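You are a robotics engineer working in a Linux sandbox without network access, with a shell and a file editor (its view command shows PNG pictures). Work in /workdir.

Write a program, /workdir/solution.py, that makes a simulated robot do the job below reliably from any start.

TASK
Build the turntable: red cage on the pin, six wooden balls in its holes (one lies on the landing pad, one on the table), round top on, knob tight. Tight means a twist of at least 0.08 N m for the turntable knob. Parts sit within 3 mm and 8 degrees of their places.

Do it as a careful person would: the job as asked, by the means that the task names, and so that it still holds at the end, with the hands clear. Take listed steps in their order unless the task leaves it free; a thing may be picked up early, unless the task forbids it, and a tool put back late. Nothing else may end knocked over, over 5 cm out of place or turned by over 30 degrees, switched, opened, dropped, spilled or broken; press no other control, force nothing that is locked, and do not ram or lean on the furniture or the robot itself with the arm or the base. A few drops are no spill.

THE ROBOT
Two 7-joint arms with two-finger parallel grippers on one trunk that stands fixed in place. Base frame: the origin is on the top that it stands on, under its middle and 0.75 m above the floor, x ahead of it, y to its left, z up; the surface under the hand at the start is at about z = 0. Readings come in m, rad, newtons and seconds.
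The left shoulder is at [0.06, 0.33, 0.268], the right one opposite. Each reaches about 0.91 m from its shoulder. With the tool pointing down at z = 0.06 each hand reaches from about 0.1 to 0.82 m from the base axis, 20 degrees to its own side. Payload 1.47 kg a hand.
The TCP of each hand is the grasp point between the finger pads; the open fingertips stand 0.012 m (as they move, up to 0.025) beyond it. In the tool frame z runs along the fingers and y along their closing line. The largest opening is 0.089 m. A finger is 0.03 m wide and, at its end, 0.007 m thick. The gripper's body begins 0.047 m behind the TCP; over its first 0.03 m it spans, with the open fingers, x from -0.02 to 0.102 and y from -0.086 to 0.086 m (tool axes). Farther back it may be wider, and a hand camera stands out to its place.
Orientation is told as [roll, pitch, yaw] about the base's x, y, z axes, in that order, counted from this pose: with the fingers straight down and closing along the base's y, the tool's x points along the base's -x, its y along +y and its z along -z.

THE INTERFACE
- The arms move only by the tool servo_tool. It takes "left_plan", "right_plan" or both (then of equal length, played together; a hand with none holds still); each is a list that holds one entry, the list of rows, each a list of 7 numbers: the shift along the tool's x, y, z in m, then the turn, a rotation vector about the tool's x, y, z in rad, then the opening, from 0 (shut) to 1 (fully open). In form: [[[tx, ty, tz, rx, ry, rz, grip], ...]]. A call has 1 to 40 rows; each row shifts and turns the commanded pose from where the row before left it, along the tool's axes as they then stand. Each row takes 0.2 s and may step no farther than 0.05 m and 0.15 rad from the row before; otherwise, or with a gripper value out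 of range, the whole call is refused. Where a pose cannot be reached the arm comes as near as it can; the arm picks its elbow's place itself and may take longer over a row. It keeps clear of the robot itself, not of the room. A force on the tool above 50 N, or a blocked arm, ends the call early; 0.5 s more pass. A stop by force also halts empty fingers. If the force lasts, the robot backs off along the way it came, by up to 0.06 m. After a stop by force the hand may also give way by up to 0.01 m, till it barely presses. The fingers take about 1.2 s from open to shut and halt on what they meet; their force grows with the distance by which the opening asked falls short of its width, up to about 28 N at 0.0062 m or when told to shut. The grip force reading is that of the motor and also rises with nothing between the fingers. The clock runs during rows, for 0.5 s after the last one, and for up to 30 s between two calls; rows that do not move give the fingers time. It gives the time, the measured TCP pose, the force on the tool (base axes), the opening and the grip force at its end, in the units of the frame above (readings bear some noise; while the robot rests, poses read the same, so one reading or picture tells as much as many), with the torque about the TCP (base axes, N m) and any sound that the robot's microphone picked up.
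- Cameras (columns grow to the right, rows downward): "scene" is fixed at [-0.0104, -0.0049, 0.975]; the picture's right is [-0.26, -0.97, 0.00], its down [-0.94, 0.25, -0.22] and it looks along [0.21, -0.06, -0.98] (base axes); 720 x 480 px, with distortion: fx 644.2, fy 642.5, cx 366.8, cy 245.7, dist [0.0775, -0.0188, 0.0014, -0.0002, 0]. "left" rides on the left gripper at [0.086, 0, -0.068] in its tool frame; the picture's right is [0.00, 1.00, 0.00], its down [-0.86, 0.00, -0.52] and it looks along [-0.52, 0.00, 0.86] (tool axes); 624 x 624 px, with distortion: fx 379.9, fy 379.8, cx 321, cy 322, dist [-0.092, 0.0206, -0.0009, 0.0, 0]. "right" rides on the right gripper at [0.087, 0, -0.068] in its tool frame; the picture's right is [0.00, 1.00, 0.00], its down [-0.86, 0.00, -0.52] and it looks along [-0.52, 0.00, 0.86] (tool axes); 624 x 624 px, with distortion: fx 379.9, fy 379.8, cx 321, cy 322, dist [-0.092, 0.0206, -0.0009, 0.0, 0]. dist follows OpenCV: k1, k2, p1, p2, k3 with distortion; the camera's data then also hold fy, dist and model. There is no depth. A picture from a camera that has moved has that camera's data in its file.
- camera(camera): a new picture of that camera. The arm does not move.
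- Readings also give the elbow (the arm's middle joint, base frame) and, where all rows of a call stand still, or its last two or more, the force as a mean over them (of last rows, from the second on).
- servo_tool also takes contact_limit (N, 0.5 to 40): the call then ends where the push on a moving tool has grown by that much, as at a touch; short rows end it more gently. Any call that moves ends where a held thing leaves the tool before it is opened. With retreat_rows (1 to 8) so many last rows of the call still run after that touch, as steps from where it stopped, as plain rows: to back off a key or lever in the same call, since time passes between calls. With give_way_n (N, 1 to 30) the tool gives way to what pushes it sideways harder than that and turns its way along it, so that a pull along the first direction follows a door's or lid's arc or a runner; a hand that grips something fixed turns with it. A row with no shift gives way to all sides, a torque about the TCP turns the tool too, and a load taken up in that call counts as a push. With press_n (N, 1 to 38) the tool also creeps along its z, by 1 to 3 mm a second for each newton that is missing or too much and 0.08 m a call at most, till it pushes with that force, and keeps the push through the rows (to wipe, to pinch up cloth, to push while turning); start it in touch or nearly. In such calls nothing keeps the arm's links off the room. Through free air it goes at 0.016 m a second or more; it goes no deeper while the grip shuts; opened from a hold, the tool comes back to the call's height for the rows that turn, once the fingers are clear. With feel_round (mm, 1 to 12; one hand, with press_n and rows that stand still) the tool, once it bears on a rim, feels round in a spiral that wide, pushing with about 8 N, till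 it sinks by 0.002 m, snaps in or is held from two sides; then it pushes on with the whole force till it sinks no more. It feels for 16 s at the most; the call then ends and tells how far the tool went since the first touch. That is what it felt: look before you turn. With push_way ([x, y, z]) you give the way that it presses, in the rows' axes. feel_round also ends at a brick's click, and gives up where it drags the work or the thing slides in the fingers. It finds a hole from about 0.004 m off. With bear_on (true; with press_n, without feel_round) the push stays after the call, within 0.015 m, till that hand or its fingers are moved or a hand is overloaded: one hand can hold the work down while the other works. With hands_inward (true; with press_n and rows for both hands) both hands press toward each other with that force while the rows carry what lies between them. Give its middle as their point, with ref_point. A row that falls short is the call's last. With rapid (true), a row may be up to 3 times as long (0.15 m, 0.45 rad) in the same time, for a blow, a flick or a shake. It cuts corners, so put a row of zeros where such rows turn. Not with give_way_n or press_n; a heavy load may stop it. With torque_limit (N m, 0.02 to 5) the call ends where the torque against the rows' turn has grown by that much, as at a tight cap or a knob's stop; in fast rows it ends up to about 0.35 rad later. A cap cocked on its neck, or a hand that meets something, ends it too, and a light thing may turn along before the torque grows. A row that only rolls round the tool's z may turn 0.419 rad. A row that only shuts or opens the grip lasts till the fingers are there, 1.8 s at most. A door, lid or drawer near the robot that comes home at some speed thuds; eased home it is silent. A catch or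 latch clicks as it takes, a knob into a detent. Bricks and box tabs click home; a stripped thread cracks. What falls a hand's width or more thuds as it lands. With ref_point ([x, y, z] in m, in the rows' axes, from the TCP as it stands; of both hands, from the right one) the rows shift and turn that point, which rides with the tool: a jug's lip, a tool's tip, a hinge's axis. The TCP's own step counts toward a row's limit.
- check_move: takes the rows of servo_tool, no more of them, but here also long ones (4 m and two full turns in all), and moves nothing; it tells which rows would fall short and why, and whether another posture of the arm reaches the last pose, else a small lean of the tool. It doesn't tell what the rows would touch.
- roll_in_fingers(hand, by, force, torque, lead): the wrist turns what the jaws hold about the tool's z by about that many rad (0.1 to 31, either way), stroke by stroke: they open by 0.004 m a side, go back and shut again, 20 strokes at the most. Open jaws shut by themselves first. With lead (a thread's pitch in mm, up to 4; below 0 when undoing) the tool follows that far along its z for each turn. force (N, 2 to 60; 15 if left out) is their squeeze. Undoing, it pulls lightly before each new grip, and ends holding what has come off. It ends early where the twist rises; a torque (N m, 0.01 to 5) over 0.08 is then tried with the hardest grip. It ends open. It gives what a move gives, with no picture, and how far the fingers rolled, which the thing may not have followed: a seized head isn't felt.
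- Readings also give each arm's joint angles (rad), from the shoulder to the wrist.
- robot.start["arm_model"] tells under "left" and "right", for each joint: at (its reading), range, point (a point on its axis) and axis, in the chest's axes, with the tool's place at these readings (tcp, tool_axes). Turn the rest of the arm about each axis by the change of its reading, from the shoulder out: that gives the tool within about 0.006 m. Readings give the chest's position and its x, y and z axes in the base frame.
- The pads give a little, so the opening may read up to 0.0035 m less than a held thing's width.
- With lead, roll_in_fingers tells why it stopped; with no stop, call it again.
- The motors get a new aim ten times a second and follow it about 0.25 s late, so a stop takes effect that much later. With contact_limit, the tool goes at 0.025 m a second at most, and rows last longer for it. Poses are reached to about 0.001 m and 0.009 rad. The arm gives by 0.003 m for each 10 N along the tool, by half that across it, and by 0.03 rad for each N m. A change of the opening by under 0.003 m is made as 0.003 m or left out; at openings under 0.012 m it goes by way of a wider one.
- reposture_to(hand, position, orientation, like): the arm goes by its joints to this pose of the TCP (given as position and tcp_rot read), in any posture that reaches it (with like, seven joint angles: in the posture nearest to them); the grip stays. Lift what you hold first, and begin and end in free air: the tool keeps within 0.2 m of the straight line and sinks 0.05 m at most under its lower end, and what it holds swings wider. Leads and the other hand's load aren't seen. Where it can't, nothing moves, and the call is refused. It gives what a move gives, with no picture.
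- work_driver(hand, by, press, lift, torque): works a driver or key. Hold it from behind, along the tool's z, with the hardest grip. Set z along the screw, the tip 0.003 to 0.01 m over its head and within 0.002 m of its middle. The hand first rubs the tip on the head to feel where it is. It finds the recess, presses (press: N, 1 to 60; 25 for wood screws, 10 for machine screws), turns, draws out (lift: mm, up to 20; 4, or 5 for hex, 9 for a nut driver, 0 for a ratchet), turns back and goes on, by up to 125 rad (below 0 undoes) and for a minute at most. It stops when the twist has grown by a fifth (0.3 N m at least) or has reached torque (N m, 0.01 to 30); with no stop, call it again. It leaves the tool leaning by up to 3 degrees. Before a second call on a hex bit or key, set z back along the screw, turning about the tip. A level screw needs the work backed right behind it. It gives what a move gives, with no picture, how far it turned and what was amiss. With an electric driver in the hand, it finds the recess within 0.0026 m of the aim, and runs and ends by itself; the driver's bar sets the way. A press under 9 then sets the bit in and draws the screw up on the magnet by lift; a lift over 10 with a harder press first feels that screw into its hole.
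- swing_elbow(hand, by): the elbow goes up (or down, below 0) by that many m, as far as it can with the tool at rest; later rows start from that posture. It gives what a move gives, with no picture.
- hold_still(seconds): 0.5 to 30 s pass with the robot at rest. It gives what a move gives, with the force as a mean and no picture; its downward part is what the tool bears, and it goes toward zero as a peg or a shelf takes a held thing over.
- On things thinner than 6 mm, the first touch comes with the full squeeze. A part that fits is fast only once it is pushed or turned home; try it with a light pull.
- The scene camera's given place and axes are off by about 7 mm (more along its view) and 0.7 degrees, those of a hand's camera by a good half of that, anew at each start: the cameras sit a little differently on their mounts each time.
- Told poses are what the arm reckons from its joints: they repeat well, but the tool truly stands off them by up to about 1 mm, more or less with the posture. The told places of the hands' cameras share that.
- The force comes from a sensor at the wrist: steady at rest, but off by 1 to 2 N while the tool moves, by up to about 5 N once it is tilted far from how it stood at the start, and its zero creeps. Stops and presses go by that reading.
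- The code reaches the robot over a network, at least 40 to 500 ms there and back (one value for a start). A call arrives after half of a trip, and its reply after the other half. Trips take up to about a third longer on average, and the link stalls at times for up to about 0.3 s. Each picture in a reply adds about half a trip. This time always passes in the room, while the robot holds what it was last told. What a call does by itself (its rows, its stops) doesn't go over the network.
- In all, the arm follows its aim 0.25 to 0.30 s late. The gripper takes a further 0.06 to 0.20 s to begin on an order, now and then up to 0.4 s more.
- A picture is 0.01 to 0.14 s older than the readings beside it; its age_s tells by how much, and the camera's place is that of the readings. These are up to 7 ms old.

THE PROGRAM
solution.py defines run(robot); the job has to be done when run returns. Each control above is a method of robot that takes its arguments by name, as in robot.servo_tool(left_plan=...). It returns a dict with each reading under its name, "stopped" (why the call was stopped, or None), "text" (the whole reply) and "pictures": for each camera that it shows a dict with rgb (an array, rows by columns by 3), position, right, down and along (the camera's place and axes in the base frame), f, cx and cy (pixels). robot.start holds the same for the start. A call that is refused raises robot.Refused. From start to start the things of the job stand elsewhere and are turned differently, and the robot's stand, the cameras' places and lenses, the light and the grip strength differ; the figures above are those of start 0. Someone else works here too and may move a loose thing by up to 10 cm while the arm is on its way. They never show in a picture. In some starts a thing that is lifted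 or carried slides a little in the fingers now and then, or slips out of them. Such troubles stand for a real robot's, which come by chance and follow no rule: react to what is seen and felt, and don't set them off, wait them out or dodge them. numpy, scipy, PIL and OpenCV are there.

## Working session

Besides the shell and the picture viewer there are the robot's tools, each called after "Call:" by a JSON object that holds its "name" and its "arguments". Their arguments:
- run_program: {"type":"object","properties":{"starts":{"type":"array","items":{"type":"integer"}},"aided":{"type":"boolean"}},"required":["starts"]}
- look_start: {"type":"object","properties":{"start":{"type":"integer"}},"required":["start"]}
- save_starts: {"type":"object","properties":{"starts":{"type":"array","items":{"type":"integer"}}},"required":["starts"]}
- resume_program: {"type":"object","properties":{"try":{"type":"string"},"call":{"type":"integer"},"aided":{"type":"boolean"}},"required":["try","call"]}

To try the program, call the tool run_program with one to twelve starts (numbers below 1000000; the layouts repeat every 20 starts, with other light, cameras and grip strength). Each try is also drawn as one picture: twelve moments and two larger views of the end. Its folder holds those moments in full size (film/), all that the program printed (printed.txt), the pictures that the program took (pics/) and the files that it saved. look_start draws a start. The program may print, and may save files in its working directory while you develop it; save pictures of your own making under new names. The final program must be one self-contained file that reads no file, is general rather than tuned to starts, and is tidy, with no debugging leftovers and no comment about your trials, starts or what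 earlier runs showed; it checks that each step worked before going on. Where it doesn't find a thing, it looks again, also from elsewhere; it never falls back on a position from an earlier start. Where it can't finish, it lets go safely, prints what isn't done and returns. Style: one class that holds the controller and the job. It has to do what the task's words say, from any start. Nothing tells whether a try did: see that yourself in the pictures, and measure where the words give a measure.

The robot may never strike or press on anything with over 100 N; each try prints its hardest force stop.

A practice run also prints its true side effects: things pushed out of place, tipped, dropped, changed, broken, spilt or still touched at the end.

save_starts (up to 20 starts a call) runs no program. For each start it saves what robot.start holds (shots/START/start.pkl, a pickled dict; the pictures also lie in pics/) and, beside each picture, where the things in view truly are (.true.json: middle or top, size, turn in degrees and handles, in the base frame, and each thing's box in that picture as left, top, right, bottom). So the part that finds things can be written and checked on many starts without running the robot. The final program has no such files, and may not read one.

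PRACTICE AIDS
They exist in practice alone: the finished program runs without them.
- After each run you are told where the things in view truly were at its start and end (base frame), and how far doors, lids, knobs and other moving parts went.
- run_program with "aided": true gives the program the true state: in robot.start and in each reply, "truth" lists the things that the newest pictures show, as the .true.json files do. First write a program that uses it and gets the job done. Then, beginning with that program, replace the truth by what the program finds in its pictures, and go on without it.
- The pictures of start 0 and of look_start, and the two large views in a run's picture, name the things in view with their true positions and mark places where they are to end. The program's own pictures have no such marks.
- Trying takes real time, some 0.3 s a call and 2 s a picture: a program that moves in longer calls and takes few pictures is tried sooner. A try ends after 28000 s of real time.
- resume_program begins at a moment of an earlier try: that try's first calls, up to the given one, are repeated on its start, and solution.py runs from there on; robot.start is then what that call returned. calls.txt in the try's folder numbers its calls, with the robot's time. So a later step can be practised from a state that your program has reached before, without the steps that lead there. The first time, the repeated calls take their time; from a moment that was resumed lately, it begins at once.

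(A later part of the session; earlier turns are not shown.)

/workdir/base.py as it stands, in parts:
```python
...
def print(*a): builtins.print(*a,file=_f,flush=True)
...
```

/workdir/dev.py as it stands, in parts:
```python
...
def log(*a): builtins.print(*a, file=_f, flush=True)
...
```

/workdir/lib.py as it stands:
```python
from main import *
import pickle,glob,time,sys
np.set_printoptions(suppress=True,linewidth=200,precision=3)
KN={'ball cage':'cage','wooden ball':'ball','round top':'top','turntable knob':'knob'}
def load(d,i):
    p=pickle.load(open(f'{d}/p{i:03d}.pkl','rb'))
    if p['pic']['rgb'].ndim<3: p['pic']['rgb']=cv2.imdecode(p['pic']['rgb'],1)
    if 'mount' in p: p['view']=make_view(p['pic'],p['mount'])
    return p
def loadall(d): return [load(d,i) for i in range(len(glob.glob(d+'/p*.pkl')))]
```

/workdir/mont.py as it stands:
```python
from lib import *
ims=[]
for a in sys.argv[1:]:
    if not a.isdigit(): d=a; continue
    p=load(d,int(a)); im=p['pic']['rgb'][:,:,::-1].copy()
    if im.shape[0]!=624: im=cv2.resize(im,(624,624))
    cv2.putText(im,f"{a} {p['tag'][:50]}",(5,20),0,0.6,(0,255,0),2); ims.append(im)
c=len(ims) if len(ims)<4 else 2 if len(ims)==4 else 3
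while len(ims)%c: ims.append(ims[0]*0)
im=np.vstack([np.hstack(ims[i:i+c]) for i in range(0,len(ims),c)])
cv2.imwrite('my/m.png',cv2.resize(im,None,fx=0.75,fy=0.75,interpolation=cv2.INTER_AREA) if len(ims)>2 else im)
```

Call:
{"name": "run_program", "arguments": {"starts": [100,117,119,102,109], "aided": true}}

```text
start 100: the program ran to its end; ended at 578 s after 322 calls; force stops 0; side effects: none; picture: runs/015_start100/film.png
truly, at the start (base frame, m): ball cage middle [0.26, 0.048, 0.013], turned -78.0 degrees; wooden ball middle [0.212, -0.042, 0.014], turned -90.0 degrees; wooden ball middle [0.212, -0.086, 0.014], turned -90.0 degrees; wooden ball middle [0.26, -0.042, 0.014], turned 90.0 degrees; wooden ball middle [0.26, -0.086, 0.014], turned 90.0 degrees; wooden ball middle [0.445, -0.073, 0.028], turned -92.0 degrees; wooden ball middle [0.274, 0.158, 0.01], turned 93.0 degrees; round top middle [0.193, -0.379, 0.015], turned 178.0 degrees; turntable knob middle [0.319, -0.09, 0.012], turned -23.0 degrees; right arrow key middle [0.396, 0.202, 0.104], slid to -0.0 (shut 0.0, open 0.002); down arrow key middle [0.384, 0.219, 0.104], slid to -0.0 (shut 0.0, open 0.002); right shift key middle [0.408, 0.225, 0.104], slid to -0.0 (shut 0.0, open 0.002); up arrow key middle [0.373, 0.236, 0.104], slid to -0.0 (shut 0.0, open 0.002); enter key middle [0.429, 0.235, 0.104], slid to -0.0 (shut 0.0, open 0.002); slash key middle [0.39, 0.251, 0.104], slid to -0.0 (shut 0.0, open 0.002); left arrow key middle [0.361, 0.253, 0.104], slid to -0.0 (shut 0.0, open 0.002)
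truly, at the end (base frame, m): ball cage middle [0.261, -0.194, 0.047], turned -86.0 degrees; wooden ball middle [0.264, -0.23, 0.048], turned -7.0 degrees; wooden ball middle [0.293, -0.21, 0.048], turned 172.0 degrees; wooden ball middle [0.232, -0.214, 0.048], turned 109.0 degrees; wooden ball middle [0.29, -0.176, 0.047], turned 116.0 degrees; wooden ball middle [0.259, -0.16, 0.048], turned -62.0 degrees; wooden ball middle [0.23, -0.179, 0.048], turned 59.0 degrees; round top middle [0.294, -0.135, 0.043], turned -158.0 degrees; turntable knob middle [0.323, -0.088, 0.012], turned -20.0 degrees; space key middle [0.325, 0.305, 0.104], slid to -0.0 (shut 0.0, open 0.002); up arrow key middle [0.373, 0.236, 0.104], slid to -0.0 (shut 0.0, open 0.002); comma key middle [0.371, 0.278, 0.104], slid to -0.0 (shut 0.0, open 0.002); down arrow key middle [0.384, 0.219, 0.104], slid to -0.0 (shut 0.0, open 0.002); V key middle [0.333, 0.333, 0.104], slid to -0.0 (shut 0.0, open 0.002); right arrow key middle [0.396, 0.202, 0.104], slid to -0.0 (shut 0.0, open 0.002); semicolon key middle [0.404, 0.271, 0.104], slid to -0.0 (shut 0.0, open 0.002)
truly, parts that move: right arrow key slides from 0 (shut) to 2 (open) mm: -0 at the start, -0 to -0 on the way, -0 at the end; down arrow key slides from 0 (shut) to 2 (open) mm: -0 at the start, -0 to -0 on the way, -0 at the end; right shift key slides from 0 (shut) to 2 (open) mm: -0 at the start, -0 to -0 on the way, -0 at the end; up arrow key slides from 0 (shut) to 2 (open) mm: -0 at the start, -0 to -0 on the way, -0 at the end; enter key slides from 0 (shut) to 2 (open) mm: -0 at the start, -0 to -0 on the way, -0 at the end; slash key slides from 0 (shut) to 2 (open) mm: -0 at the start, -0 to -0 on the way, -0 at the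 end; left arrow key slides from 0 (shut) to 2 (open) mm: -0 at the start, -0 to -0 on the way, -0 at the end; space key slides from 0 (shut) to 2 (open) mm: -0 at the start, -0 to -0 on the way, -0 at the end
Not done: top on, knob tight (the top does not go on the pin).

start 117: the program ran to its end; ended at 429 s after 293 calls; force stops 0; side effects: none; picture: runs/015_start117/film.png
truly, at the start (base frame, m): ball cage middle [0.21, 0.048, 0.013], turned -78.0 degrees; wooden ball middle [0.162, -0.042, 0.014], turned -90.0 degrees; wooden ball middle [0.162, -0.086, 0.014], turned -90.0 degrees; wooden ball middle [0.21, -0.042, 0.014], turned 90.0 degrees; wooden ball middle [0.21, -0.086, 0.014], turned 90.0 degrees; wooden ball middle [0.39, -0.037, 0.028], turned -89.0 degrees; wooden ball middle [0.21, 0.173, 0.01], turned 121.0 degrees; round top middle [0.197, -0.379, 0.018], turned 39.0 degrees; turntable knob middle [0.26, -0.064, 0.012], turned -90.0 degrees; right arrow key middle [0.346, 0.202, 0.104], slid to -0.0 (shut 0.0, open 0.002); black banana plug middle [0.493, 0.208, 0.114], turned -55.0 degrees; right shift key middle [0.358, 0.225, 0.104], slid to -0.0 (shut 0.0, open 0.002); down arrow key middle [0.334, 0.219, 0.104], slid to -0.0 (shut 0.0, open 0.002); enter key middle [0.379, 0.235, 0.104], slid to -0.0 (shut 0.0, open 0.002); backslash key middle [0.401, 0.243, 0.104], slid to -0.0 (shut 0.0, open 0.002); up arrow key middle [0.323, 0.236, 0.104], slid to -0.0 (shut 0.0, open 0.002)
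truly, at the end (base frame, m): ball cage middle [0.21, -0.191, 0.047], turned -78.0 degrees; wooden ball middle [0.177, -0.18, 0.048], turned -128.0 degrees; wooden ball middle [0.203, -0.157, 0.048], turned -25.0 degrees; wooden ball middle [0.237, -0.168, 0.048], turned 129.0 degrees; wooden ball middle [0.218, -0.226, 0.048], turned -168.0 degrees; wooden ball middle [0.184, -0.214, 0.048], turned 133.0 degrees; wooden ball middle [0.243, -0.202, 0.048], turned 102.0 degrees; round top middle [0.197, -0.379, 0.018], turned 39.0 degrees; turntable knob middle [0.26, -0.064, 0.012], turned -90.0 degrees; turntable stand middle [0.21, -0.19, 0.045], turned -90.0 degrees; ball board middle [0.21, -0.15, 0.007], turned -90.0 degrees; blue ball middle [0.208, -0.595, 0.019], turned 90.0 degrees; cardboard ball run middle [0.477, -0.262, 0.105], turned -89.0 degrees; green ball middle [0.189, -0.587, 0.019], turned 90.0 degrees; red ball middle [0.2, -0.613, 0.019], turned 90.0 degrees; yellow ball middle [0.182, -0.605, 0.019], turned -90.0 degrees
truly, parts that move: right arrow key slides from 0 (shut) to 2 (open) mm: -0 at the start, -0 to -0 on the way, -0 at the end; right shift key slides from 0 (shut) to 2 (open) mm: -0 at the start, -0 to -0 on the way, -0 at the end; down arrow key slides from 0 (shut) to 2 (open) mm: -0 at the start, -0 to -0 on the way, -0 at the end; enter key slides from 0 (shut) to 2 (open) mm: -0 at the start, -0 to -0 on the way, -0 at the end; backslash key slides from 0 (shut) to 2 (open) mm: -0 at the start, -0 to -0 on the way, -0 at the end; up arrow key slides from 0 (shut) to 2 (open) mm: -0 at the start, -0 to -0 on the way, -0 at the end; left arrow key slides from 0 (shut) to 2 (open) mm: -0 at the start, -0 to -0 on the way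, -0 at the end; full stop key slides from 0 (shut) to 2 (open) mm: -0 at the start, -0 to -0 on the way, -0 at the end
Not done: top on, knob tight (the top can't be brought to the stand).

start 119: the program ran to its end; ended at 1018 s after 440 calls; force stops 0; side effects: none; picture: runs/015_start119/film.png
truly, at the start (base frame, m): ball cage middle [0.21, -0.002, 0.013], turned -78.0 degrees; wooden ball middle [0.162, -0.092, 0.014], turned -90.0 degrees; wooden ball middle [0.162, -0.136, 0.014], turned -90.0 degrees; wooden ball middle [0.21, -0.092, 0.014], turned 90.0 degrees; wooden ball middle [0.21, -0.136, 0.014], turned 90.0 degrees; wooden ball middle [0.404, -0.074, 0.028], turned -89.0 degrees; wooden ball middle [0.227, 0.145, 0.01], turned 76.0 degrees; round top middle [0.232, -0.435, 0.017], turned 110.0 degrees; turntable knob middle [0.284, -0.118, 0.012], turned -172.0 degrees; black banana plug middle [0.493, 0.158, 0.114], turned -55.0 degrees; red banana plug middle [0.512, 0.171, 0.114], turned -55.0 degrees; green signal wire middle [0.551, 0.139, 0.097]; green signal wire middle [0.537, 0.145, 0.088]; right arrow key middle [0.346, 0.152, 0.104], slid to -0.0 (shut 0.0, open 0.002); short black jumper wire middle [0.543, 0.08, 0.06]; backslash key middle [0.401, 0.193, 0.104], slid to -0.0 (shut 0.0, open 0.002)
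truly, at the end (base frame, m): ball cage middle [0.21, -0.24, 0.047], turned -89.0 degrees; round top middle [0.21, -0.24, 0.066], turned 145.0 degrees; turntable knob middle [0.21, -0.24, 0.084], turned 7.0 degrees; M key middle [0.311, 0.242, 0.104], slid to -0.0 (shut 0.0, open 0.002); comma key middle [0.321, 0.228, 0.104], slid to -0.0 (shut 0.0, open 0.002); space key middle [0.275, 0.255, 0.104], slid to -0.0 (shut 0.0, open 0.002); K key middle [0.335, 0.248, 0.104], slid to -0.0 (shut 0.0, open 0.002); left arrow key middle [0.311, 0.203, 0.104], slid to -0.0 (shut 0.0, open 0.002); full stop key middle [0.33, 0.215, 0.104], slid to -0.0 (shut 0.0, open 0.002); L key middle [0.344, 0.234, 0.104], slid to -0.0 (shut 0.0, open 0.002); slash key middle [0.34, 0.201, 0.104], slid to -0.0 (shut 0.0, open 0.002); up arrow key middle [0.323, 0.186, 0.104], slid to -0.0 (shut 0.0, open 0.002); down arrow key middle [0.334, 0.169, 0.104], slid to -0.0 (shut 0.0, open 0.002); right shift key middle [0.358, 0.175, 0.104], slid to -0.0 (shut 0.0, open 0.002); right arrow key middle [0.346, 0.152, 0.104], slid to -0.0 (shut 0.0, open 0.002); carrying handle middle [0.277, 0.192, 0.043], turned to 0.0 degrees (shut 0.0, open 90.0)
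truly, parts that move: right arrow key slides from 0 (shut) to 2 (open) mm: -0 at the start, -0 to -0 on the way, -0 at the end; backslash key slides from 0 (shut) to 2 (open) mm: -0 at the start, -0 to -0 on the way, -0 at the end; comma key slides from 0 (shut) to 2 (open) mm: -0 at the start, -0 to -0 on the way, -0 at the end; left arrow key slides from 0 (shut) to 2 (open) mm: -0 at the start, -0 to -0 on the way, -0 at the end; full stop key slides from 0 (shut) to 2 (open) mm: -0 at the start, -0 to -0 on the way, -0 at the end; L key slides from 0 (shut) to 2 (open) mm: -0 at the start, -0 to -0 on the way, -0 at the end; slash key slides from 0 (shut) to 2 (open) mm: -0 at the start, -0 to -0 on the way, -0 at the end; semicolon key slides from 0 (shut) to 2 (open) mm: -0 at the start, -0 to -0 on the way, -0 at the end
The turntable is built.

start 102: the program ran to its end; ended at 733 s after 401 calls; force stops 0; side effects: none; picture: runs/015_start102/film.png
truly, at the start (base frame, m): ball cage middle [0.31, 0.098, 0.013], turned -78.0 degrees; wooden ball middle [0.262, 0.008, 0.014], turned -90.0 degrees; wooden ball middle [0.262, -0.036, 0.014], turned -90.0 degrees; wooden ball middle [0.31, 0.008, 0.014], turned 90.0 degrees; wooden ball middle [0.31, -0.036, 0.014], turned 90.0 degrees; wooden ball middle [0.493, -0.016, 0.028], turned -86.0 degrees; wooden ball middle [0.344, 0.227, 0.01], turned 72.0 degrees; round top middle [0.209, -0.296, 0.012], turned 168.0 degrees; turntable knob middle [0.378, -0.032, 0.012], turned 142.0 degrees; right arrow key middle [0.446, 0.252, 0.104], slid to -0.0 (shut 0.0, open 0.002); down arrow key middle [0.435, 0.269, 0.104], slid to -0.0 (shut 0.0, open 0.002); right shift key middle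 [0.458, 0.275, 0.104], slid to -0.0 (shut 0.0, open 0.002); up arrow key middle [0.423, 0.286, 0.104], slid to -0.0 (shut 0.0, open 0.002); enter key middle [0.479, 0.285, 0.104], slid to -0.0 (shut 0.0, open 0.002); slash key middle [0.44, 0.301, 0.104], slid to -0.0 (shut 0.0, open 0.002); left arrow key middle [0.411, 0.303, 0.104], slid to -0.0 (shut 0.0, open 0.002)
truly, at the end (base frame, m): ball cage middle [0.309, -0.141, 0.047], turned -78.0 degrees; round top middle [0.309, -0.141, 0.066], turned 169.0 degrees; turntable knob middle [0.31, -0.141, 0.084], turned 12.0 degrees; space key middle [0.375, 0.355, 0.104], slid to -0.0 (shut 0.0, open 0.002); right shift key middle [0.458, 0.275, 0.104], slid to -0.0 (shut 0.0, open 0.002); alt key middle [0.339, 0.406, 0.104], slid to -0.0 (shut 0.0, open 0.002); C key middle [0.373, 0.397, 0.104], slid to -0.0 (shut 0.0, open 0.002); X key middle [0.363, 0.41, 0.104], slid to -0.0 (shut 0.0, open 0.002); enter key middle [0.479, 0.285, 0.104], slid to -0.0 (shut 0.0, open 0.002); fn key middle [0.327, 0.423, 0.104], slid to -0.0 (shut 0.0, open 0.002); carrying handle middle [0.377, 0.292, 0.043], turned to 0.0 degrees (shut 0.0, open 90.0); Z key middle [0.354, 0.424, 0.104], slid to -0.0 (shut 0.0, open 0.002); D key middle [0.387, 0.416, 0.104], slid to -0.0 (shut 0.0, open 0.002); ctrl key middle [0.315, 0.44, 0.104], slid to -0.0 (shut 0.0, open 0.002); S key middle [0.377, 0.43, 0.104], slid to -0.0 (shut 0.0, open 0.002); backslash key middle [0.501, 0.293, 0.104], slid to -0.0 (shut 0.0, open 0.002)
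truly, parts that move: right arrow key slides from 0 (shut) to 2 (open) mm: -0 at the start, -0 to -0 on the way, -0 at the end; down arrow key slides from 0 (shut) to 2 (open) mm: -0 at the start, -0 to -0 on the way, -0 at the end; right shift key slides from 0 (shut) to 2 (open) mm: -0 at the start, -0 to -0 on the way, -0 at the end; up arrow key slides from 0 (shut) to 2 (open) mm: -0 at the start, -0 to -0 on the way, -0 at the end; enter key slides from 0 (shut) to 2 (open) mm: -0 at the start, -0 to -0 on the way, -0 at the end; slash key slides from 0 (shut) to 2 (open) mm: -0 at the start, -0 to -0 on the way, -0 at the end; left arrow key slides from 0 (shut) to 2 (open) mm: -0 at the start, -0 to -0 on the way, -0 at the end; space key slides from 0 (shut) to 2 (open) mm: -0 at the start, -0 to -0 on the way, -0 at the end
The turntable is built.

start 109: the program ran to its end; ended at 704 s after 381 calls; force stops 0; side effects: none; picture: runs/015_start109/film.png
truly, at the start (base frame, m): ball cage middle [0.31, 0.098, 0.013], turned -78.0 degrees; wooden ball middle [0.262, 0.008, 0.014], turned -90.0 degrees; wooden ball middle [0.262, -0.036, 0.014], turned -90.0 degrees; wooden ball middle [0.31, 0.008, 0.014], turned 90.0 degrees; wooden ball middle [0.31, -0.036, 0.014], turned 90.0 degrees; wooden ball middle [0.507, 0.017, 0.028], turned -92.0 degrees; wooden ball middle [0.302, 0.195, 0.01], turned 81.0 degrees; round top middle [0.22, -0.276, 0.012], turned -101.0 degrees; turntable knob middle [0.386, -0.034, 0.012], turned -179.0 degrees; right arrow key middle [0.446, 0.252, 0.104], slid to -0.0 (shut 0.0, open 0.002); down arrow key middle [0.435, 0.269, 0.104], slid to -0.0 (shut 0.0, open 0.002); up arrow key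 middle [0.423, 0.286, 0.104], slid to -0.0 (shut 0.0, open 0.002); right shift key middle [0.458, 0.275, 0.104], slid to -0.0 (shut 0.0, open 0.002); left arrow key middle [0.411, 0.303, 0.104], slid to -0.0 (shut 0.0, open 0.002); slash key middle [0.44, 0.301, 0.104], slid to -0.0 (shut 0.0, open 0.002); full stop key middle [0.43, 0.315, 0.104], slid to -0.0 (shut 0.0, open 0.002)
truly, at the end (base frame, m): round top middle [0.31, -0.14, 0.066], turned -93.0 degrees; turntable knob middle [0.31, -0.141, 0.084], turned 65.0 degrees; left arrow key middle [0.411, 0.303, 0.104], slid to -0.0 (shut 0.0, open 0.002); up arrow key middle [0.423, 0.286, 0.104], slid to -0.0 (shut 0.0, open 0.002); space key middle [0.375, 0.355, 0.104], slid to -0.0 (shut 0.0, open 0.002); down arrow key middle [0.435, 0.269, 0.104], slid to -0.0 (shut 0.0, open 0.002); right arrow key middle [0.446, 0.252, 0.104], slid to -0.0 (shut 0.0, open 0.002); comma key middle [0.421, 0.328, 0.104], slid to -0.0 (shut 0.0, open 0.002); full stop key middle [0.43, 0.315, 0.104], slid to -0.0 (shut 0.0, open 0.002); M key middle [0.411, 0.342, 0.104], slid to -0.0 (shut 0.0, open 0.002); slash key middle [0.44, 0.301, 0.104], slid to -0.0 (shut 0.0, open 0.002); N key middle [0.402, 0.356, 0.104], slid to -0.0 (shut 0.0, open 0.002); B key middle [0.392, 0.369, 0.104], slid to -0.0 (shut 0.0, open 0.002); right shift key middle [0.458, 0.275, 0.104], slid to -0.0 (shut 0.0, open 0.002); V key middle [0.383, 0.383, 0.104], slid to -0.0 (shut 0.0, open 0.002); alt key middle [0.339, 0.406, 0.104], slid to -0.0 (shut 0.0, open 0.002)
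truly, parts that move: right arrow key slides from 0 (shut) to 2 (open) mm: -0 at the start, -0 to -0 on the way, -0 at the end; down arrow key slides from 0 (shut) to 2 (open) mm: -0 at the start, -0 to -0 on the way, -0 at the end; up arrow key slides from 0 (shut) to 2 (open) mm: -0 at the start, -0 to -0 on the way, -0 at the end; right shift key slides from 0 (shut) to 2 (open) mm: -0 at the start, -0 to -0 on the way, -0 at the end; left arrow key slides from 0 (shut) to 2 (open) mm: -0 at the start, -0 to -0 on the way, -0 at the end; slash key slides from 0 (shut) to 2 (open) mm: -0 at the start, -0 to -0 on the way, -0 at the end; full stop key slides from 0 (shut) to 2 (open) mm: -0 at the start, -0 to -0 on the way, -0 at the end; space key slides from 0 (shut) to 2 (open) mm: -0 at the start, -0 to -0 on the way, -0 at the end
The turntable is built.
```

```bash
cd /workdir; python3 sm.py runs/015*; cat > at.sh <<'EOF'
# sh at.sh run pattern nlines [width]: log from the first line matching pattern
n=$(grep -n "$2" runs/$1/log.txt | head -1 | cut -d: -f1)
awk -v n=$n 'NR>=n' runs/$1/log.txt | grep -v "TRUTH wooden" | sed "s/'//g; s/  */ /g; s/contact_limit/cl/; s/, \(mount_disc\|load_balls\|fasten_knob\|fetch\|start_knob\)//g; s/<.*<[a-z_]*//; s/j7 [-0-9.]* //; s/stopped in row \([0-9]*\) ([a-z]* hand)/r\1/; s/the force on the tool changed by.*/touch/; s/np.float64//; s/\(\.[0-9]\{4\}\)[0-9]*/\1/g; s/,//g" | cut -c1-${4:-190} | head -$3
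EOF
sh at.sh 015_start100 "PLAN right top" 36; echo; sh at.sh 015_start117 "PLAN right top" 14 260
```

```text
015_start100 SCc+. . Bb+. b+. b+. bb+. b+. Bb+. Tt+~(push)(feel)(feel)~(push)(feel)(feel)~(push)(feel)(feel) | cf 0 cpu 47 pics 70 calls 322 | Not done: top on, knob tight (the top does not go on the pin).
015_start102 SCc+. . Bb+. b+. b+. b+. b+. b+. Tt+. KkKkKkKk+. .  | cf 0 cpu 68 pics 88 calls 401 | The turntable is built.
015_start109 SCc+. . Bb+. b+. b+. b+. b NOGRASP@193 b+~. b+. Tt+. Kk+. .  | cf 0 cpu 57 pics 79 calls 381 | The turntable is built.
015_start117 SCc+. . Bb+. b+. b+. b+. b+. b+. Tt+ | cf 35 cpu 42 pics 63 calls 292 | Not done: top on, knob tight (the top can't be brought to the stand).
015_start119 SCc+. . Bb+. b+. b+. b+. b+. b+. Tt+. Kk+. .  | cf 15 cpu 58 pics 76 calls 440 | The turntable is built.
 PLAN right top cost 4.75 yaw 0.70 lean 0.63
#265 t=411.9 r [0.1943 -0.3767 0.2503] [-0.071 0.517 0.661] F [-0.5 0.0 0.2] Tz 0.03 w 0.05 0.0 [grasp] 
#266 t=419.5 r [0.188 -0.3771 0.0838] [-0.07 0.517 0.66] F [-0.4 0.3 0.4] Tz 0.05 w 0.05 0.0 [grasp] {cl: 4} 
#267 pic 66 right snap
#268 t=422.9 r [0.1947 -0.3766 0.0429] [-0.07 0.517 0.66] F [-0.7 0.0 0.2] Tz 0.04 w 0.05 0.0 [steer grasp] {cl: 4} 
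#269 t=424.9 r [0.1947 -0.3766 0.0429] [-0.07 0.517 0.66] F [-0.4 -0.1 0.4] Tz 0.02 w 0.036 27.0 [grip grasp] 
 GRASP top True
#271 t=428.7 r [0.2618 -0.185 0.1363] [-0.002 0.63 1.045] F [-0.7 0.1 -0.2] Tz 0.07 w 0.036 26.9 [carry lower_on_pin] 
#272 pic 67 right snap
 TRUTH round top [0.259 -0.191 0.109] -161.0 1
 HELD top slid [ 5.7 -0.3 5.8] [ -8.8 -18.3] err [-4.1 -6.5 -1.1] tilt 1
#273 t=431.1 r [0.2715 -0.1689 0.1247] [-0.059 0.979 1.007] F [-1.1 0.5 0.0] Tz 0.18 w 0.036 26.7 [steer lower_on_pin] {cl: 4} 
#274 t=432.1 r [0.2714 -0.1686 0.1208] [-0.054 0.991 1.012] F [-1.0 0.4 -0.1] Tz 0.16 w 0.036 27.0 [steer lower_on_pin] {cl: 4} 
#275 t=433.7 r [0.2713 -0.1688 0.1164] [-0.054 0.989 1.012] F [-1.1 -0.1 -0.1] Tz 0.14 w 0.036 26.9 [lower_on_pin] {cl: 4} STOP r5: touch
#276 t=434.5 r [0.2714 -0.1686 0.1165] [-0.054 0.989 1.012] F [-0.9 0.3 -0.1] Tz 0.14 w 0.036 26.5 [grip still_held lower_on_pin] 
#277 t=436.2 r [0.2715 -0.168 0.1155] [-0.053 0.993 1.012] F [-1.2 1.0 4.3] Tz 0.11 w 0.036 27.0 [lower_on_pin] {press_n: (4.9)} 
#278 t=437.7 r [0.2718 -0.1681 0.1117] [-0.054 0.991 1.012] F [-0.7 -0.2 0.1] Tz 0.12 w 0.0355 25.8 [lower_on_pin] {cl: 4} STOP r4: touch
#279 t=438.5 r [0.2718 -0.1692 0.1115] [-0.054 0.99 1.011] F [-0.7 0.4 0.0] Tz 0.11 w 0.0355 26.3 [grip still_held lower_on_pin] 
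#280 t=456.0 r [0.2707 -0.1742 0.107] [-0.049 1.011 0.97] F [-1.5 2.1 3.8] Tz 0.1 w 0.0352 26.4 [lower_on_pin] {press_n: (4.9) feel_round: 4} {the right tool went since the first touch: [-0.
#281 t=457.4 r [0.2701 -0.1735 0.1065] [-0.043 1.011 0.974] F [-0.8 2.0 1.4] Tz 0.1 w 0.0352 26.1 [lower_on_pin] {cl: 4} STOP r3: touch
#282 t=458.2 r [0.2708 -0.1743 0.107] [-0.043 1.011 0.974] F [-0.3 2.6 0.8] Tz 0.07 w 0.0352 25.8 [grip still_held lower_on_pin] 
#283 t=475.5 r [0.2709 -0.1738 0.1056] [-0.053 1.021 0.916] F [0.9 -0.1 4.3] Tz 0.12 w 0.0352 26.1 [lower_on_pin] {press_n: (4.9) feel_round: 4} {the right tool went since the first touch: [
#284 t=476.6 r [0.2705 -0.1739 0.1057] [-0.051 1.019 0.918] F [0.7 0.0 1.2] Tz 0.12 w 0.0352 26.1 [lower_on_pin] {cl: 4} STOP r2: touch
#285 t=477.5 r [0.27 -0.1739 0.106] [-0.05 1.019 0.92] F [0.8 -0.1 1.2] Tz 0.13 w 0.0352 26.0 [grip still_held lower_on_pin] 
#287 t=479.7 r [0.2659 -0.1787 0.1366] [0.005 0.63 1.051] F [-0.5 0.1 -0.6] Tz 0.05 w 0.0352 26.2 [carry lower_on_pin] 
#288 pic 68 right snap
 TRUTH round top [0.263 -0.185 0.111] -154.0 3
 HELD top slid [ 7.4 -0.5 5.6] [ -6.9 -18.5] err [-4.5 -7.4 -1.6] tilt 3
#289 t=481.9 r [0.2709 -0.1668 0.1239] [-0.091 0.97 0.986] F [-0.6 0.0 0.0] Tz 0.09 w 0.0352 25.6 [steer lower_on_pin] {cl: 4} 
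#290 t=483.0 r [0.2707 -0.1684 0.1193] [-0.089 0.969 0.986] F [-0.6 0.0 0.3] Tz 0.09 w 0.0352 25.7 [steer lower_on_pin] {cl: 4} 
#291 t=484.6 r [0.2707 -0.1682 0.1148] [-0.089 0.969 0.986] F [-0.8 0.2 0.5] Tz 0.11 w 0.0352 25.6 [lower_on_pin] {cl: 4} STOP r4: touch
#292 t=485.4 r [0.2708 -0.1681 0.1149] [-0.089 0.969 0.986] F [-0.7 0.1 0.2] Tz 0.1 w 0.0352 25.9 [grip still_held lower_on_pin] 
#293 t=487.1 r [0.271 -0.1678 0.1145] [-0.091 0.974 0.984] F [-1.3 -0.2 4.4] Tz 0.11 w 0.0352 25.4 [lower_on_pin] {press_n: (5.3)} 
#294 t=488.4 r [0.2707 -0.1676 0.1121] [-0.089 0.97 0.986] F [-0.7 0.3 -0.4] Tz 0.12 w 0.0352 26.0 [lower_on_pin] {cl: 4} STOP r3: touch
#295 t=489.3 r [0.2708 -0.1675 0.1122] [-0.091 0.97 0.986] F [-0.6 0.1 -0.1] Tz 0.09 w 0.0352 25.8 [grip still_held lower_on_pin] 
#296 t=506.8 r [0.2729 -0.1695 0.1074] [-0.067 0.982 1.012] F [-6.1 1.3 7.9] Tz 0.03 w 0.0352 25.9 [lower_on_pin] {press_n: (5.3) feel_round: 4} {the right tool went since the first touch: [

 PLAN right top cost 4.05 yaw 0.35 lean 0.35
#265 t=401.7 r [0.1997 -0.383 0.2505] [0.152 0.294 0.393] F [0.3 -0.2 0.0] Tz 0.0 w 0.0499 0.0 [grasp] 
#266 t=409.3 r [0.1989 -0.3903 0.0856] [0.152 0.293 0.391] F [-0.1 -0.3 0.2] Tz 0.0 w 0.0499 0.0 [grasp] {cl: 4} 
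#267 pic 62 right snap
#268 t=412.6 r [0.2001 -0.3831 0.046] [0.152 0.293 0.391] F [0.0 0.0 0.0] Tz 0.02 w 0.0499 0.0 [steer grasp] {cl: 4} 
#269 t=413.8 r [0.2008 -0.3823 0.0463] [0.152 0.293 0.393] F [0.2 -0.7 0.6] Tz 0.0 w 0.0361 21.5 [grip grasp] 
 GRASP top True
#270 CHECKFAIL choose right hand would fall short: row 3 4 5 (row 3: the arm would meet the other arm; short by 0.028 m and 0.122 rad; no clear posture reaches the last pose from here; it does with the tool turned by [0.087 0.227 -0.087] rad about the base axe
#271 CHECKFAIL choose right hand would fall short: row 5 6 7 (row 5: the arm would meet the other arm; short by 0.0 m and 0.349 rad; no clear posture reaches the last pose from here; it does with the tool turned by [0.087 0.227 -0.087] rad about the base axes)
#272 CHECKFAIL choose right hand would fall short: row 7 8 9 (row 7: the arm would meet the other arm; short by 0.062 m and 0.0 rad; no clear posture reaches the last pose from here; it does with the tool turned by [0.087 0.227 -0.087] rad about the base axes)
#273 CHECKFAIL choose right hand would fall short: row 3 4 5 (row 3: the arm would meet the other arm; short by 0.032 m and 0.175 rad; no clear posture reaches the last pose from here; it does with the tool turned by [0.087 0.489 -0.175] rad about the base axe
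#274 CHECKFAIL choose right hand would fall short: row 4 5 6 7 (row 4: the arm would meet the other arm; short by 0.0 m and 0.227 rad; no clear posture reaches the last pose from here; it does with the tool turned by [0.087 0.489 -0.175] rad about the base axe
#275 CHECKFAIL choose right hand would fall short: row 7 8 9 (row 7: the arm would meet the other arm; short by 0.083 m and 0.0 rad; no clear posture reaches the last pose from here; it does with the tool turned by [0.087 0.489 -0.175] rad about the base axes)
#276 CHECKFAIL choose right hand would fall short: row 3 4 5 (row 3: the arm would meet the other arm; short by 0.039 m and 0.244 rad; no clear posture reaches the last pose from here; it does with the tool turned by [-0.367 -0.349 0.122] rad about the base ax
```

```bash
cd /workdir && python3 - <<'EOF'
from lib import *
for d,i in(('runs/015_start117',62),('runs/014_start17',200)):
    p=load(d,i); print({k:p[k] for k in p if k.startswith(('left_','right_')) and k.endswith(('position','elbow','angles','rot'))})
EOF
grep -h "CHECKFAIL choose<carry" runs/014_start17/log.txt | cut -c1-200 | head -3;  grep -h "CHECKFAIL choose<carry" runs/015_start117/log.txt | sed 's/.*short: //' | cut -c1-100 | awk 'NR%3==1'; python3 mont.py runs/015_start100 66 67 runs/015_start102 66 runs/015_start109 47
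```

```text
{'left_position': [0.1871, -0.2167, 0.1927], 'left_tcp_rot': [-0.003, -0.299, -0.413], 'left_joint angles': [1.25, 0.23, 0.187, 1.916, -0.386, 0.873, -1.895], 'left_elbow': [0.0879, 0.2159, 0.5409], 'right_position': [0.1989, -0.3903, 0.0856], 'right_tcp_rot': [0.152, 0.293, 0.391], 'right_joint angles': [-0.059, -0.691, -0.305, 3.018, -0.272, 1.14, 2.665], 'right_elbow': [-0.089, -0.3371, 0.526]}
{'left_position': [0.2998, 0.2401, 0.3004], 'left_tcp_rot': [-0.002, -0.002, 0.143], 'left_joint angles': [0.911, -0.86, -0.367, 2.47, -0.276, 1.499, -2.313], 'left_elbow': [-0.042, 0.4921, 0.4959], 'right_position': [0.1976, -0.3876, 0.0868], 'right_tcp_rot': [0.159, 0.29, 0.39], 'right_joint angles': [-0.241, -0.686, -0.084, 3.026, -0.122, 1.127, 2.548], 'right_elbow': [-0.0821, -0.2999, 0.5282]}
row 3, 4, 5 (row 3: the arm would meet the other arm; short by 0.028 m and 0.122 rad; no clear postu
row 3, 4, 5 (row 3: the arm would meet the other arm; short by 0.032 m and 0.175 rad; no clear postu
row 3, 4, 5 (row 3: the arm would meet the other arm; short by 0.039 m and 0.244 rad; no clear postu
row 5, 6, 7, 8, 9, 10, 11, 12, 13, 14, 15 (row 5: the arm would meet the other arm; short by 0.016 m
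row 3, 4, 5, 6 (row 3: the arm would meet the other arm; short by 0.017 m and 0.14 rad; no clear pos
row 3, 4, 5, 6, 7 (row 3: the arm would meet the other arm; short by 0.009 m and 0.087 rad; no clear
```

View /workdir/my/m.png

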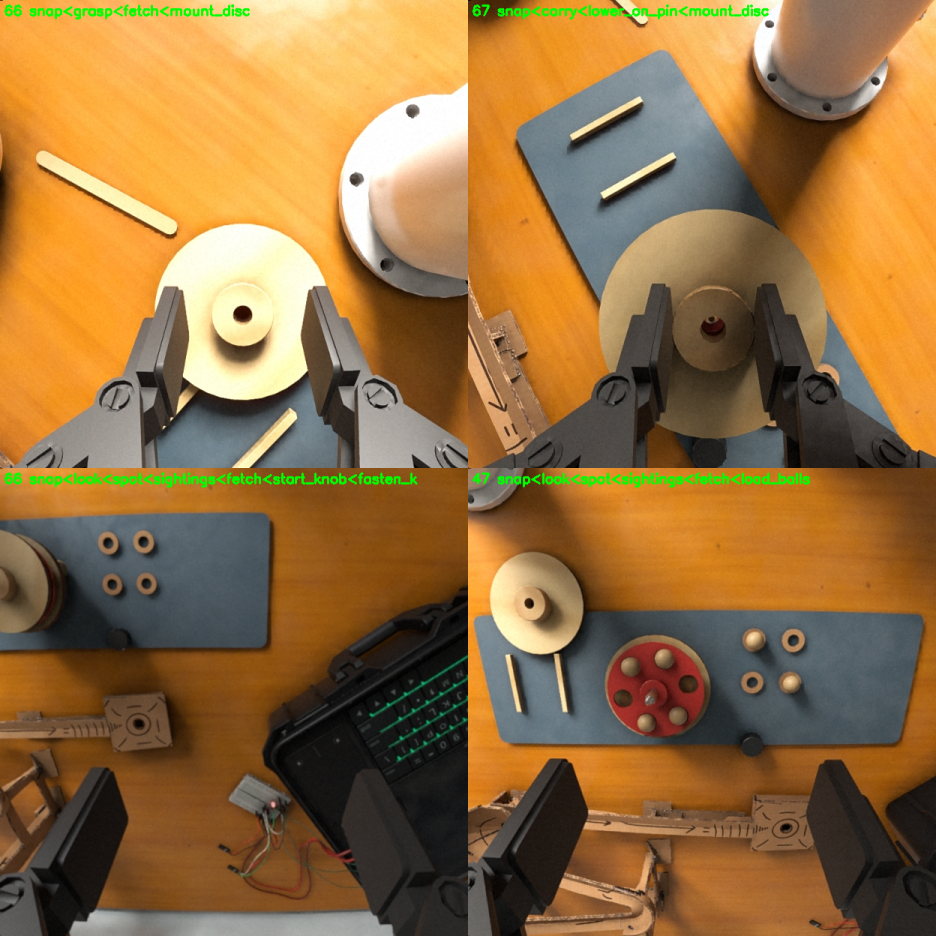

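```bash
cd /workdir && sh at.sh 015_start117 "SEATED cage True.*\[\]" 5 330; grep -n "park" runs/015_start117/log.txt | cut -c1-90; echo; sh at.sh 015_start109 "^#18[6-9] pic" 14 150;  sh at.sh 015_start102 "SPOT knob" 200 150 | grep "SEEN\|SPOT"
```

```text
 SEATED cage True [ 0.2114 -0.1907 0.0386] []
#250 t=371.4 l [0.1874 -0.2172 0.1927] [-0.005 -0.299 -0.413] F [-0.2 -0.4 0.1] Tz 0.03 w 0.0889 0.0 [park choose look] {left hand out of reach approached as far as the arm can: row 1 (row 1: the arm would meet the other arm; short by 0.012 m and 0.0 rad)}
#252 t=375.1 r [0.3187 -0.2466 0.308] [0.002 0.22 -0.002] F [0.2 0.0 -0.1] Tz 0.01 w 0.0889 0.0 [look spot sightings] 
#253 pic 58 right snap
#255 t=377.8 r [0.2676 -0.3837 0.3082] [0.002 0.22 -0.696] F [0.3 -0.1 0.0] Tz 0.02 w 0.0889 0.1 [look spot sightings] 
1:#1 t=2.2 l [0.299, 0.24, 0.3] [-0.002, 0.0, 0.143] F [0.1, 0.0, 0.1] Tz 0.01 w 0.0889 0.
28:#22 t=28.3 r [0.2695, -0.5504, 0.3301] [0.002, 0.0, -1.309] F [-0.3, 0.2, 0.0] Tz 0.0 w
299:#250 t=371.4 l [0.1874, -0.2172, 0.1927] [-0.005, -0.299, -0.413] F [-0.2, -0.4, 0.1] 
341:#291 t=427.5 r [0.2611, -0.5341, 0.3241] [0.021, 0.035, -1.784] F [0.1, 0.0, -0.2] Tz 
342:#292 t=429.1 r [0.2679, -0.5509, 0.3302] [0.0, 0.002, -1.312] F [0.0, 0.0, -0.1] Tz 0.

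#188 pic 47 left snap
 SPOT ball [ 0.2609 -0.0353 0.0151] 0.32 pics 46 47
 SEEN ball 0.32 [ 0.2759 -0.1291 0.0485 0. 0. 0. ] 0.79 err [-1.1 0.9 0.5] tilt 47
 SEEN ball 0.32 [ 0.2608 -0.0349 0.0196 0. 0. 0. ] 0.58 err [-1.2 1.1 5.6] tilt 79
 SEEN ball 0.32 [0.3092 0.0082 0.0153 0. 0. 0. ] 0.55 err [-0.8 0.2 1.3] tilt 114
 SEEN ball 0.32 [ 0.3377 -0.1186 0.0431 0. 0. 0. ] 0.53 err [ 1.7 -0.6 -4.9] tilt 158
 PLAN left ball cost 0.03 yaw 0.00 lean 0.00
#190 t=270.8 l [0.2606 -0.0344 0.25] [-0.003 0.002 0.002] F [-0.4 0.3 -0.1] Tz -0.01 w 0.0331 0.1 [grasp] 
#191 t=278.7 l [0.2603 -0.0347 0.0785] [-0.002 0.002 0.002] F [-0.4 0.0 0.1] Tz -0.01 w 0.0331 0.0 [grasp] {cl: 4} 
#192 pic 48 left snap
#193 t=281.0 l [0.2609 -0.0337 0.2687] [-0.002 0.002 0.002] F [-0.7 -0.2 -0.1] Tz -0.01 w 0.0331 0.1 [grasp] 
 GRASP ball False
#195 t=283.7 l [0.3028 0.0197 0.2522] [-0.004 0.224 -0.002] F [-0.3 -0.3 -0.2] Tz -0.02 w 0.0888 0.1 [look spot sightings] 
#196 pic 49 left snap
 SPOT knob [0.3783 0.0599 0.012 ] 0.38 pics 66 67
 SEEN knob 0.38 [ 0.3764 -0.0321 0.0139 0. 0. 0. ] 0.27 err [-1.6 -0.1 1.9] tilt 0
 SPOT knob [ 0.3764 -0.0321 0.0139] 0.32 pics 68 69
 SEEN knob 0.32 [ 0.3766 -0.032 0.0123 0. 0. 0. ] 0.25 err [-1.4 0. 0.3] tilt 0
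 SPOT knob [0.3083 0.2099 0.012 ] 0.38 pics 70 71
 SEEN knob 0.38 [ 0.3745 -0.0321 0.0151 0. 0. 0. ] 0.28 err [-3.5 -0.1 3.1] tilt 0
 SPOT knob [ 0.3745 -0.0321 0.0151] 0.32 pics 72 73
 SEEN knob 0.32 [ 0.3766 -0.0323 0.0134 0. 0. 0. ] 0.28 err [-1.4 -0.3 1.4] tilt 0
 SPOT knob [ 0.5283 -0.0401 0.012 ] 0.38 pics 74 75
 SEEN knob 0.38 [ 0.3756 -0.0314 0.012 0. 0. 0. ] 0.32 err [-2.4 0.6 0. ] tilt 0
 SPOT knob [ 0.3756 -0.0314 0.012 ] 0.32 pics 76 77
 SEEN knob 0.32 [ 0.377 -0.0318 0.0132 0. 0. 0. ] 0.26 err [-1. 0.2 1.2] tilt 0
 SPOT knob [ 0.3083 -0.1401 0.057 ] 0.38 pics 78 79
 SEEN knob 0.38 [ 0.3763 -0.0325 0.0145 0. 0. 0. ] 0.44 err [-1.7 -0.5 2.5] tilt 0
 SPOT knob [ 0.3763 -0.0325 0.0145] 0.32 pics 80 81
 SEEN knob 0.32 [ 0.3774 -0.0314 0.0114 0. 0. 0. ] 0.36 err [-0.6 0.6 -0.6] tilt 0
 SPOT knob [ 0.3083 -0.1401 0.0856] 0.2 pics 84 85
 SEEN knob 0.2 [ 0.3092 -0.1406 0.0897 0. 0. 0. ] 0.62 err [-0.8 -0.6 0.7] tilt 0
 SPOT knob [ 0.3087 -0.1403 0.0856] 0.2 pics 86 87
 SEEN knob 0.2 [ 0.3088 -0.1405 0.085 0. 0. 0. ] 0.58 err [-1.2 0.5 1. ] tilt 0
```

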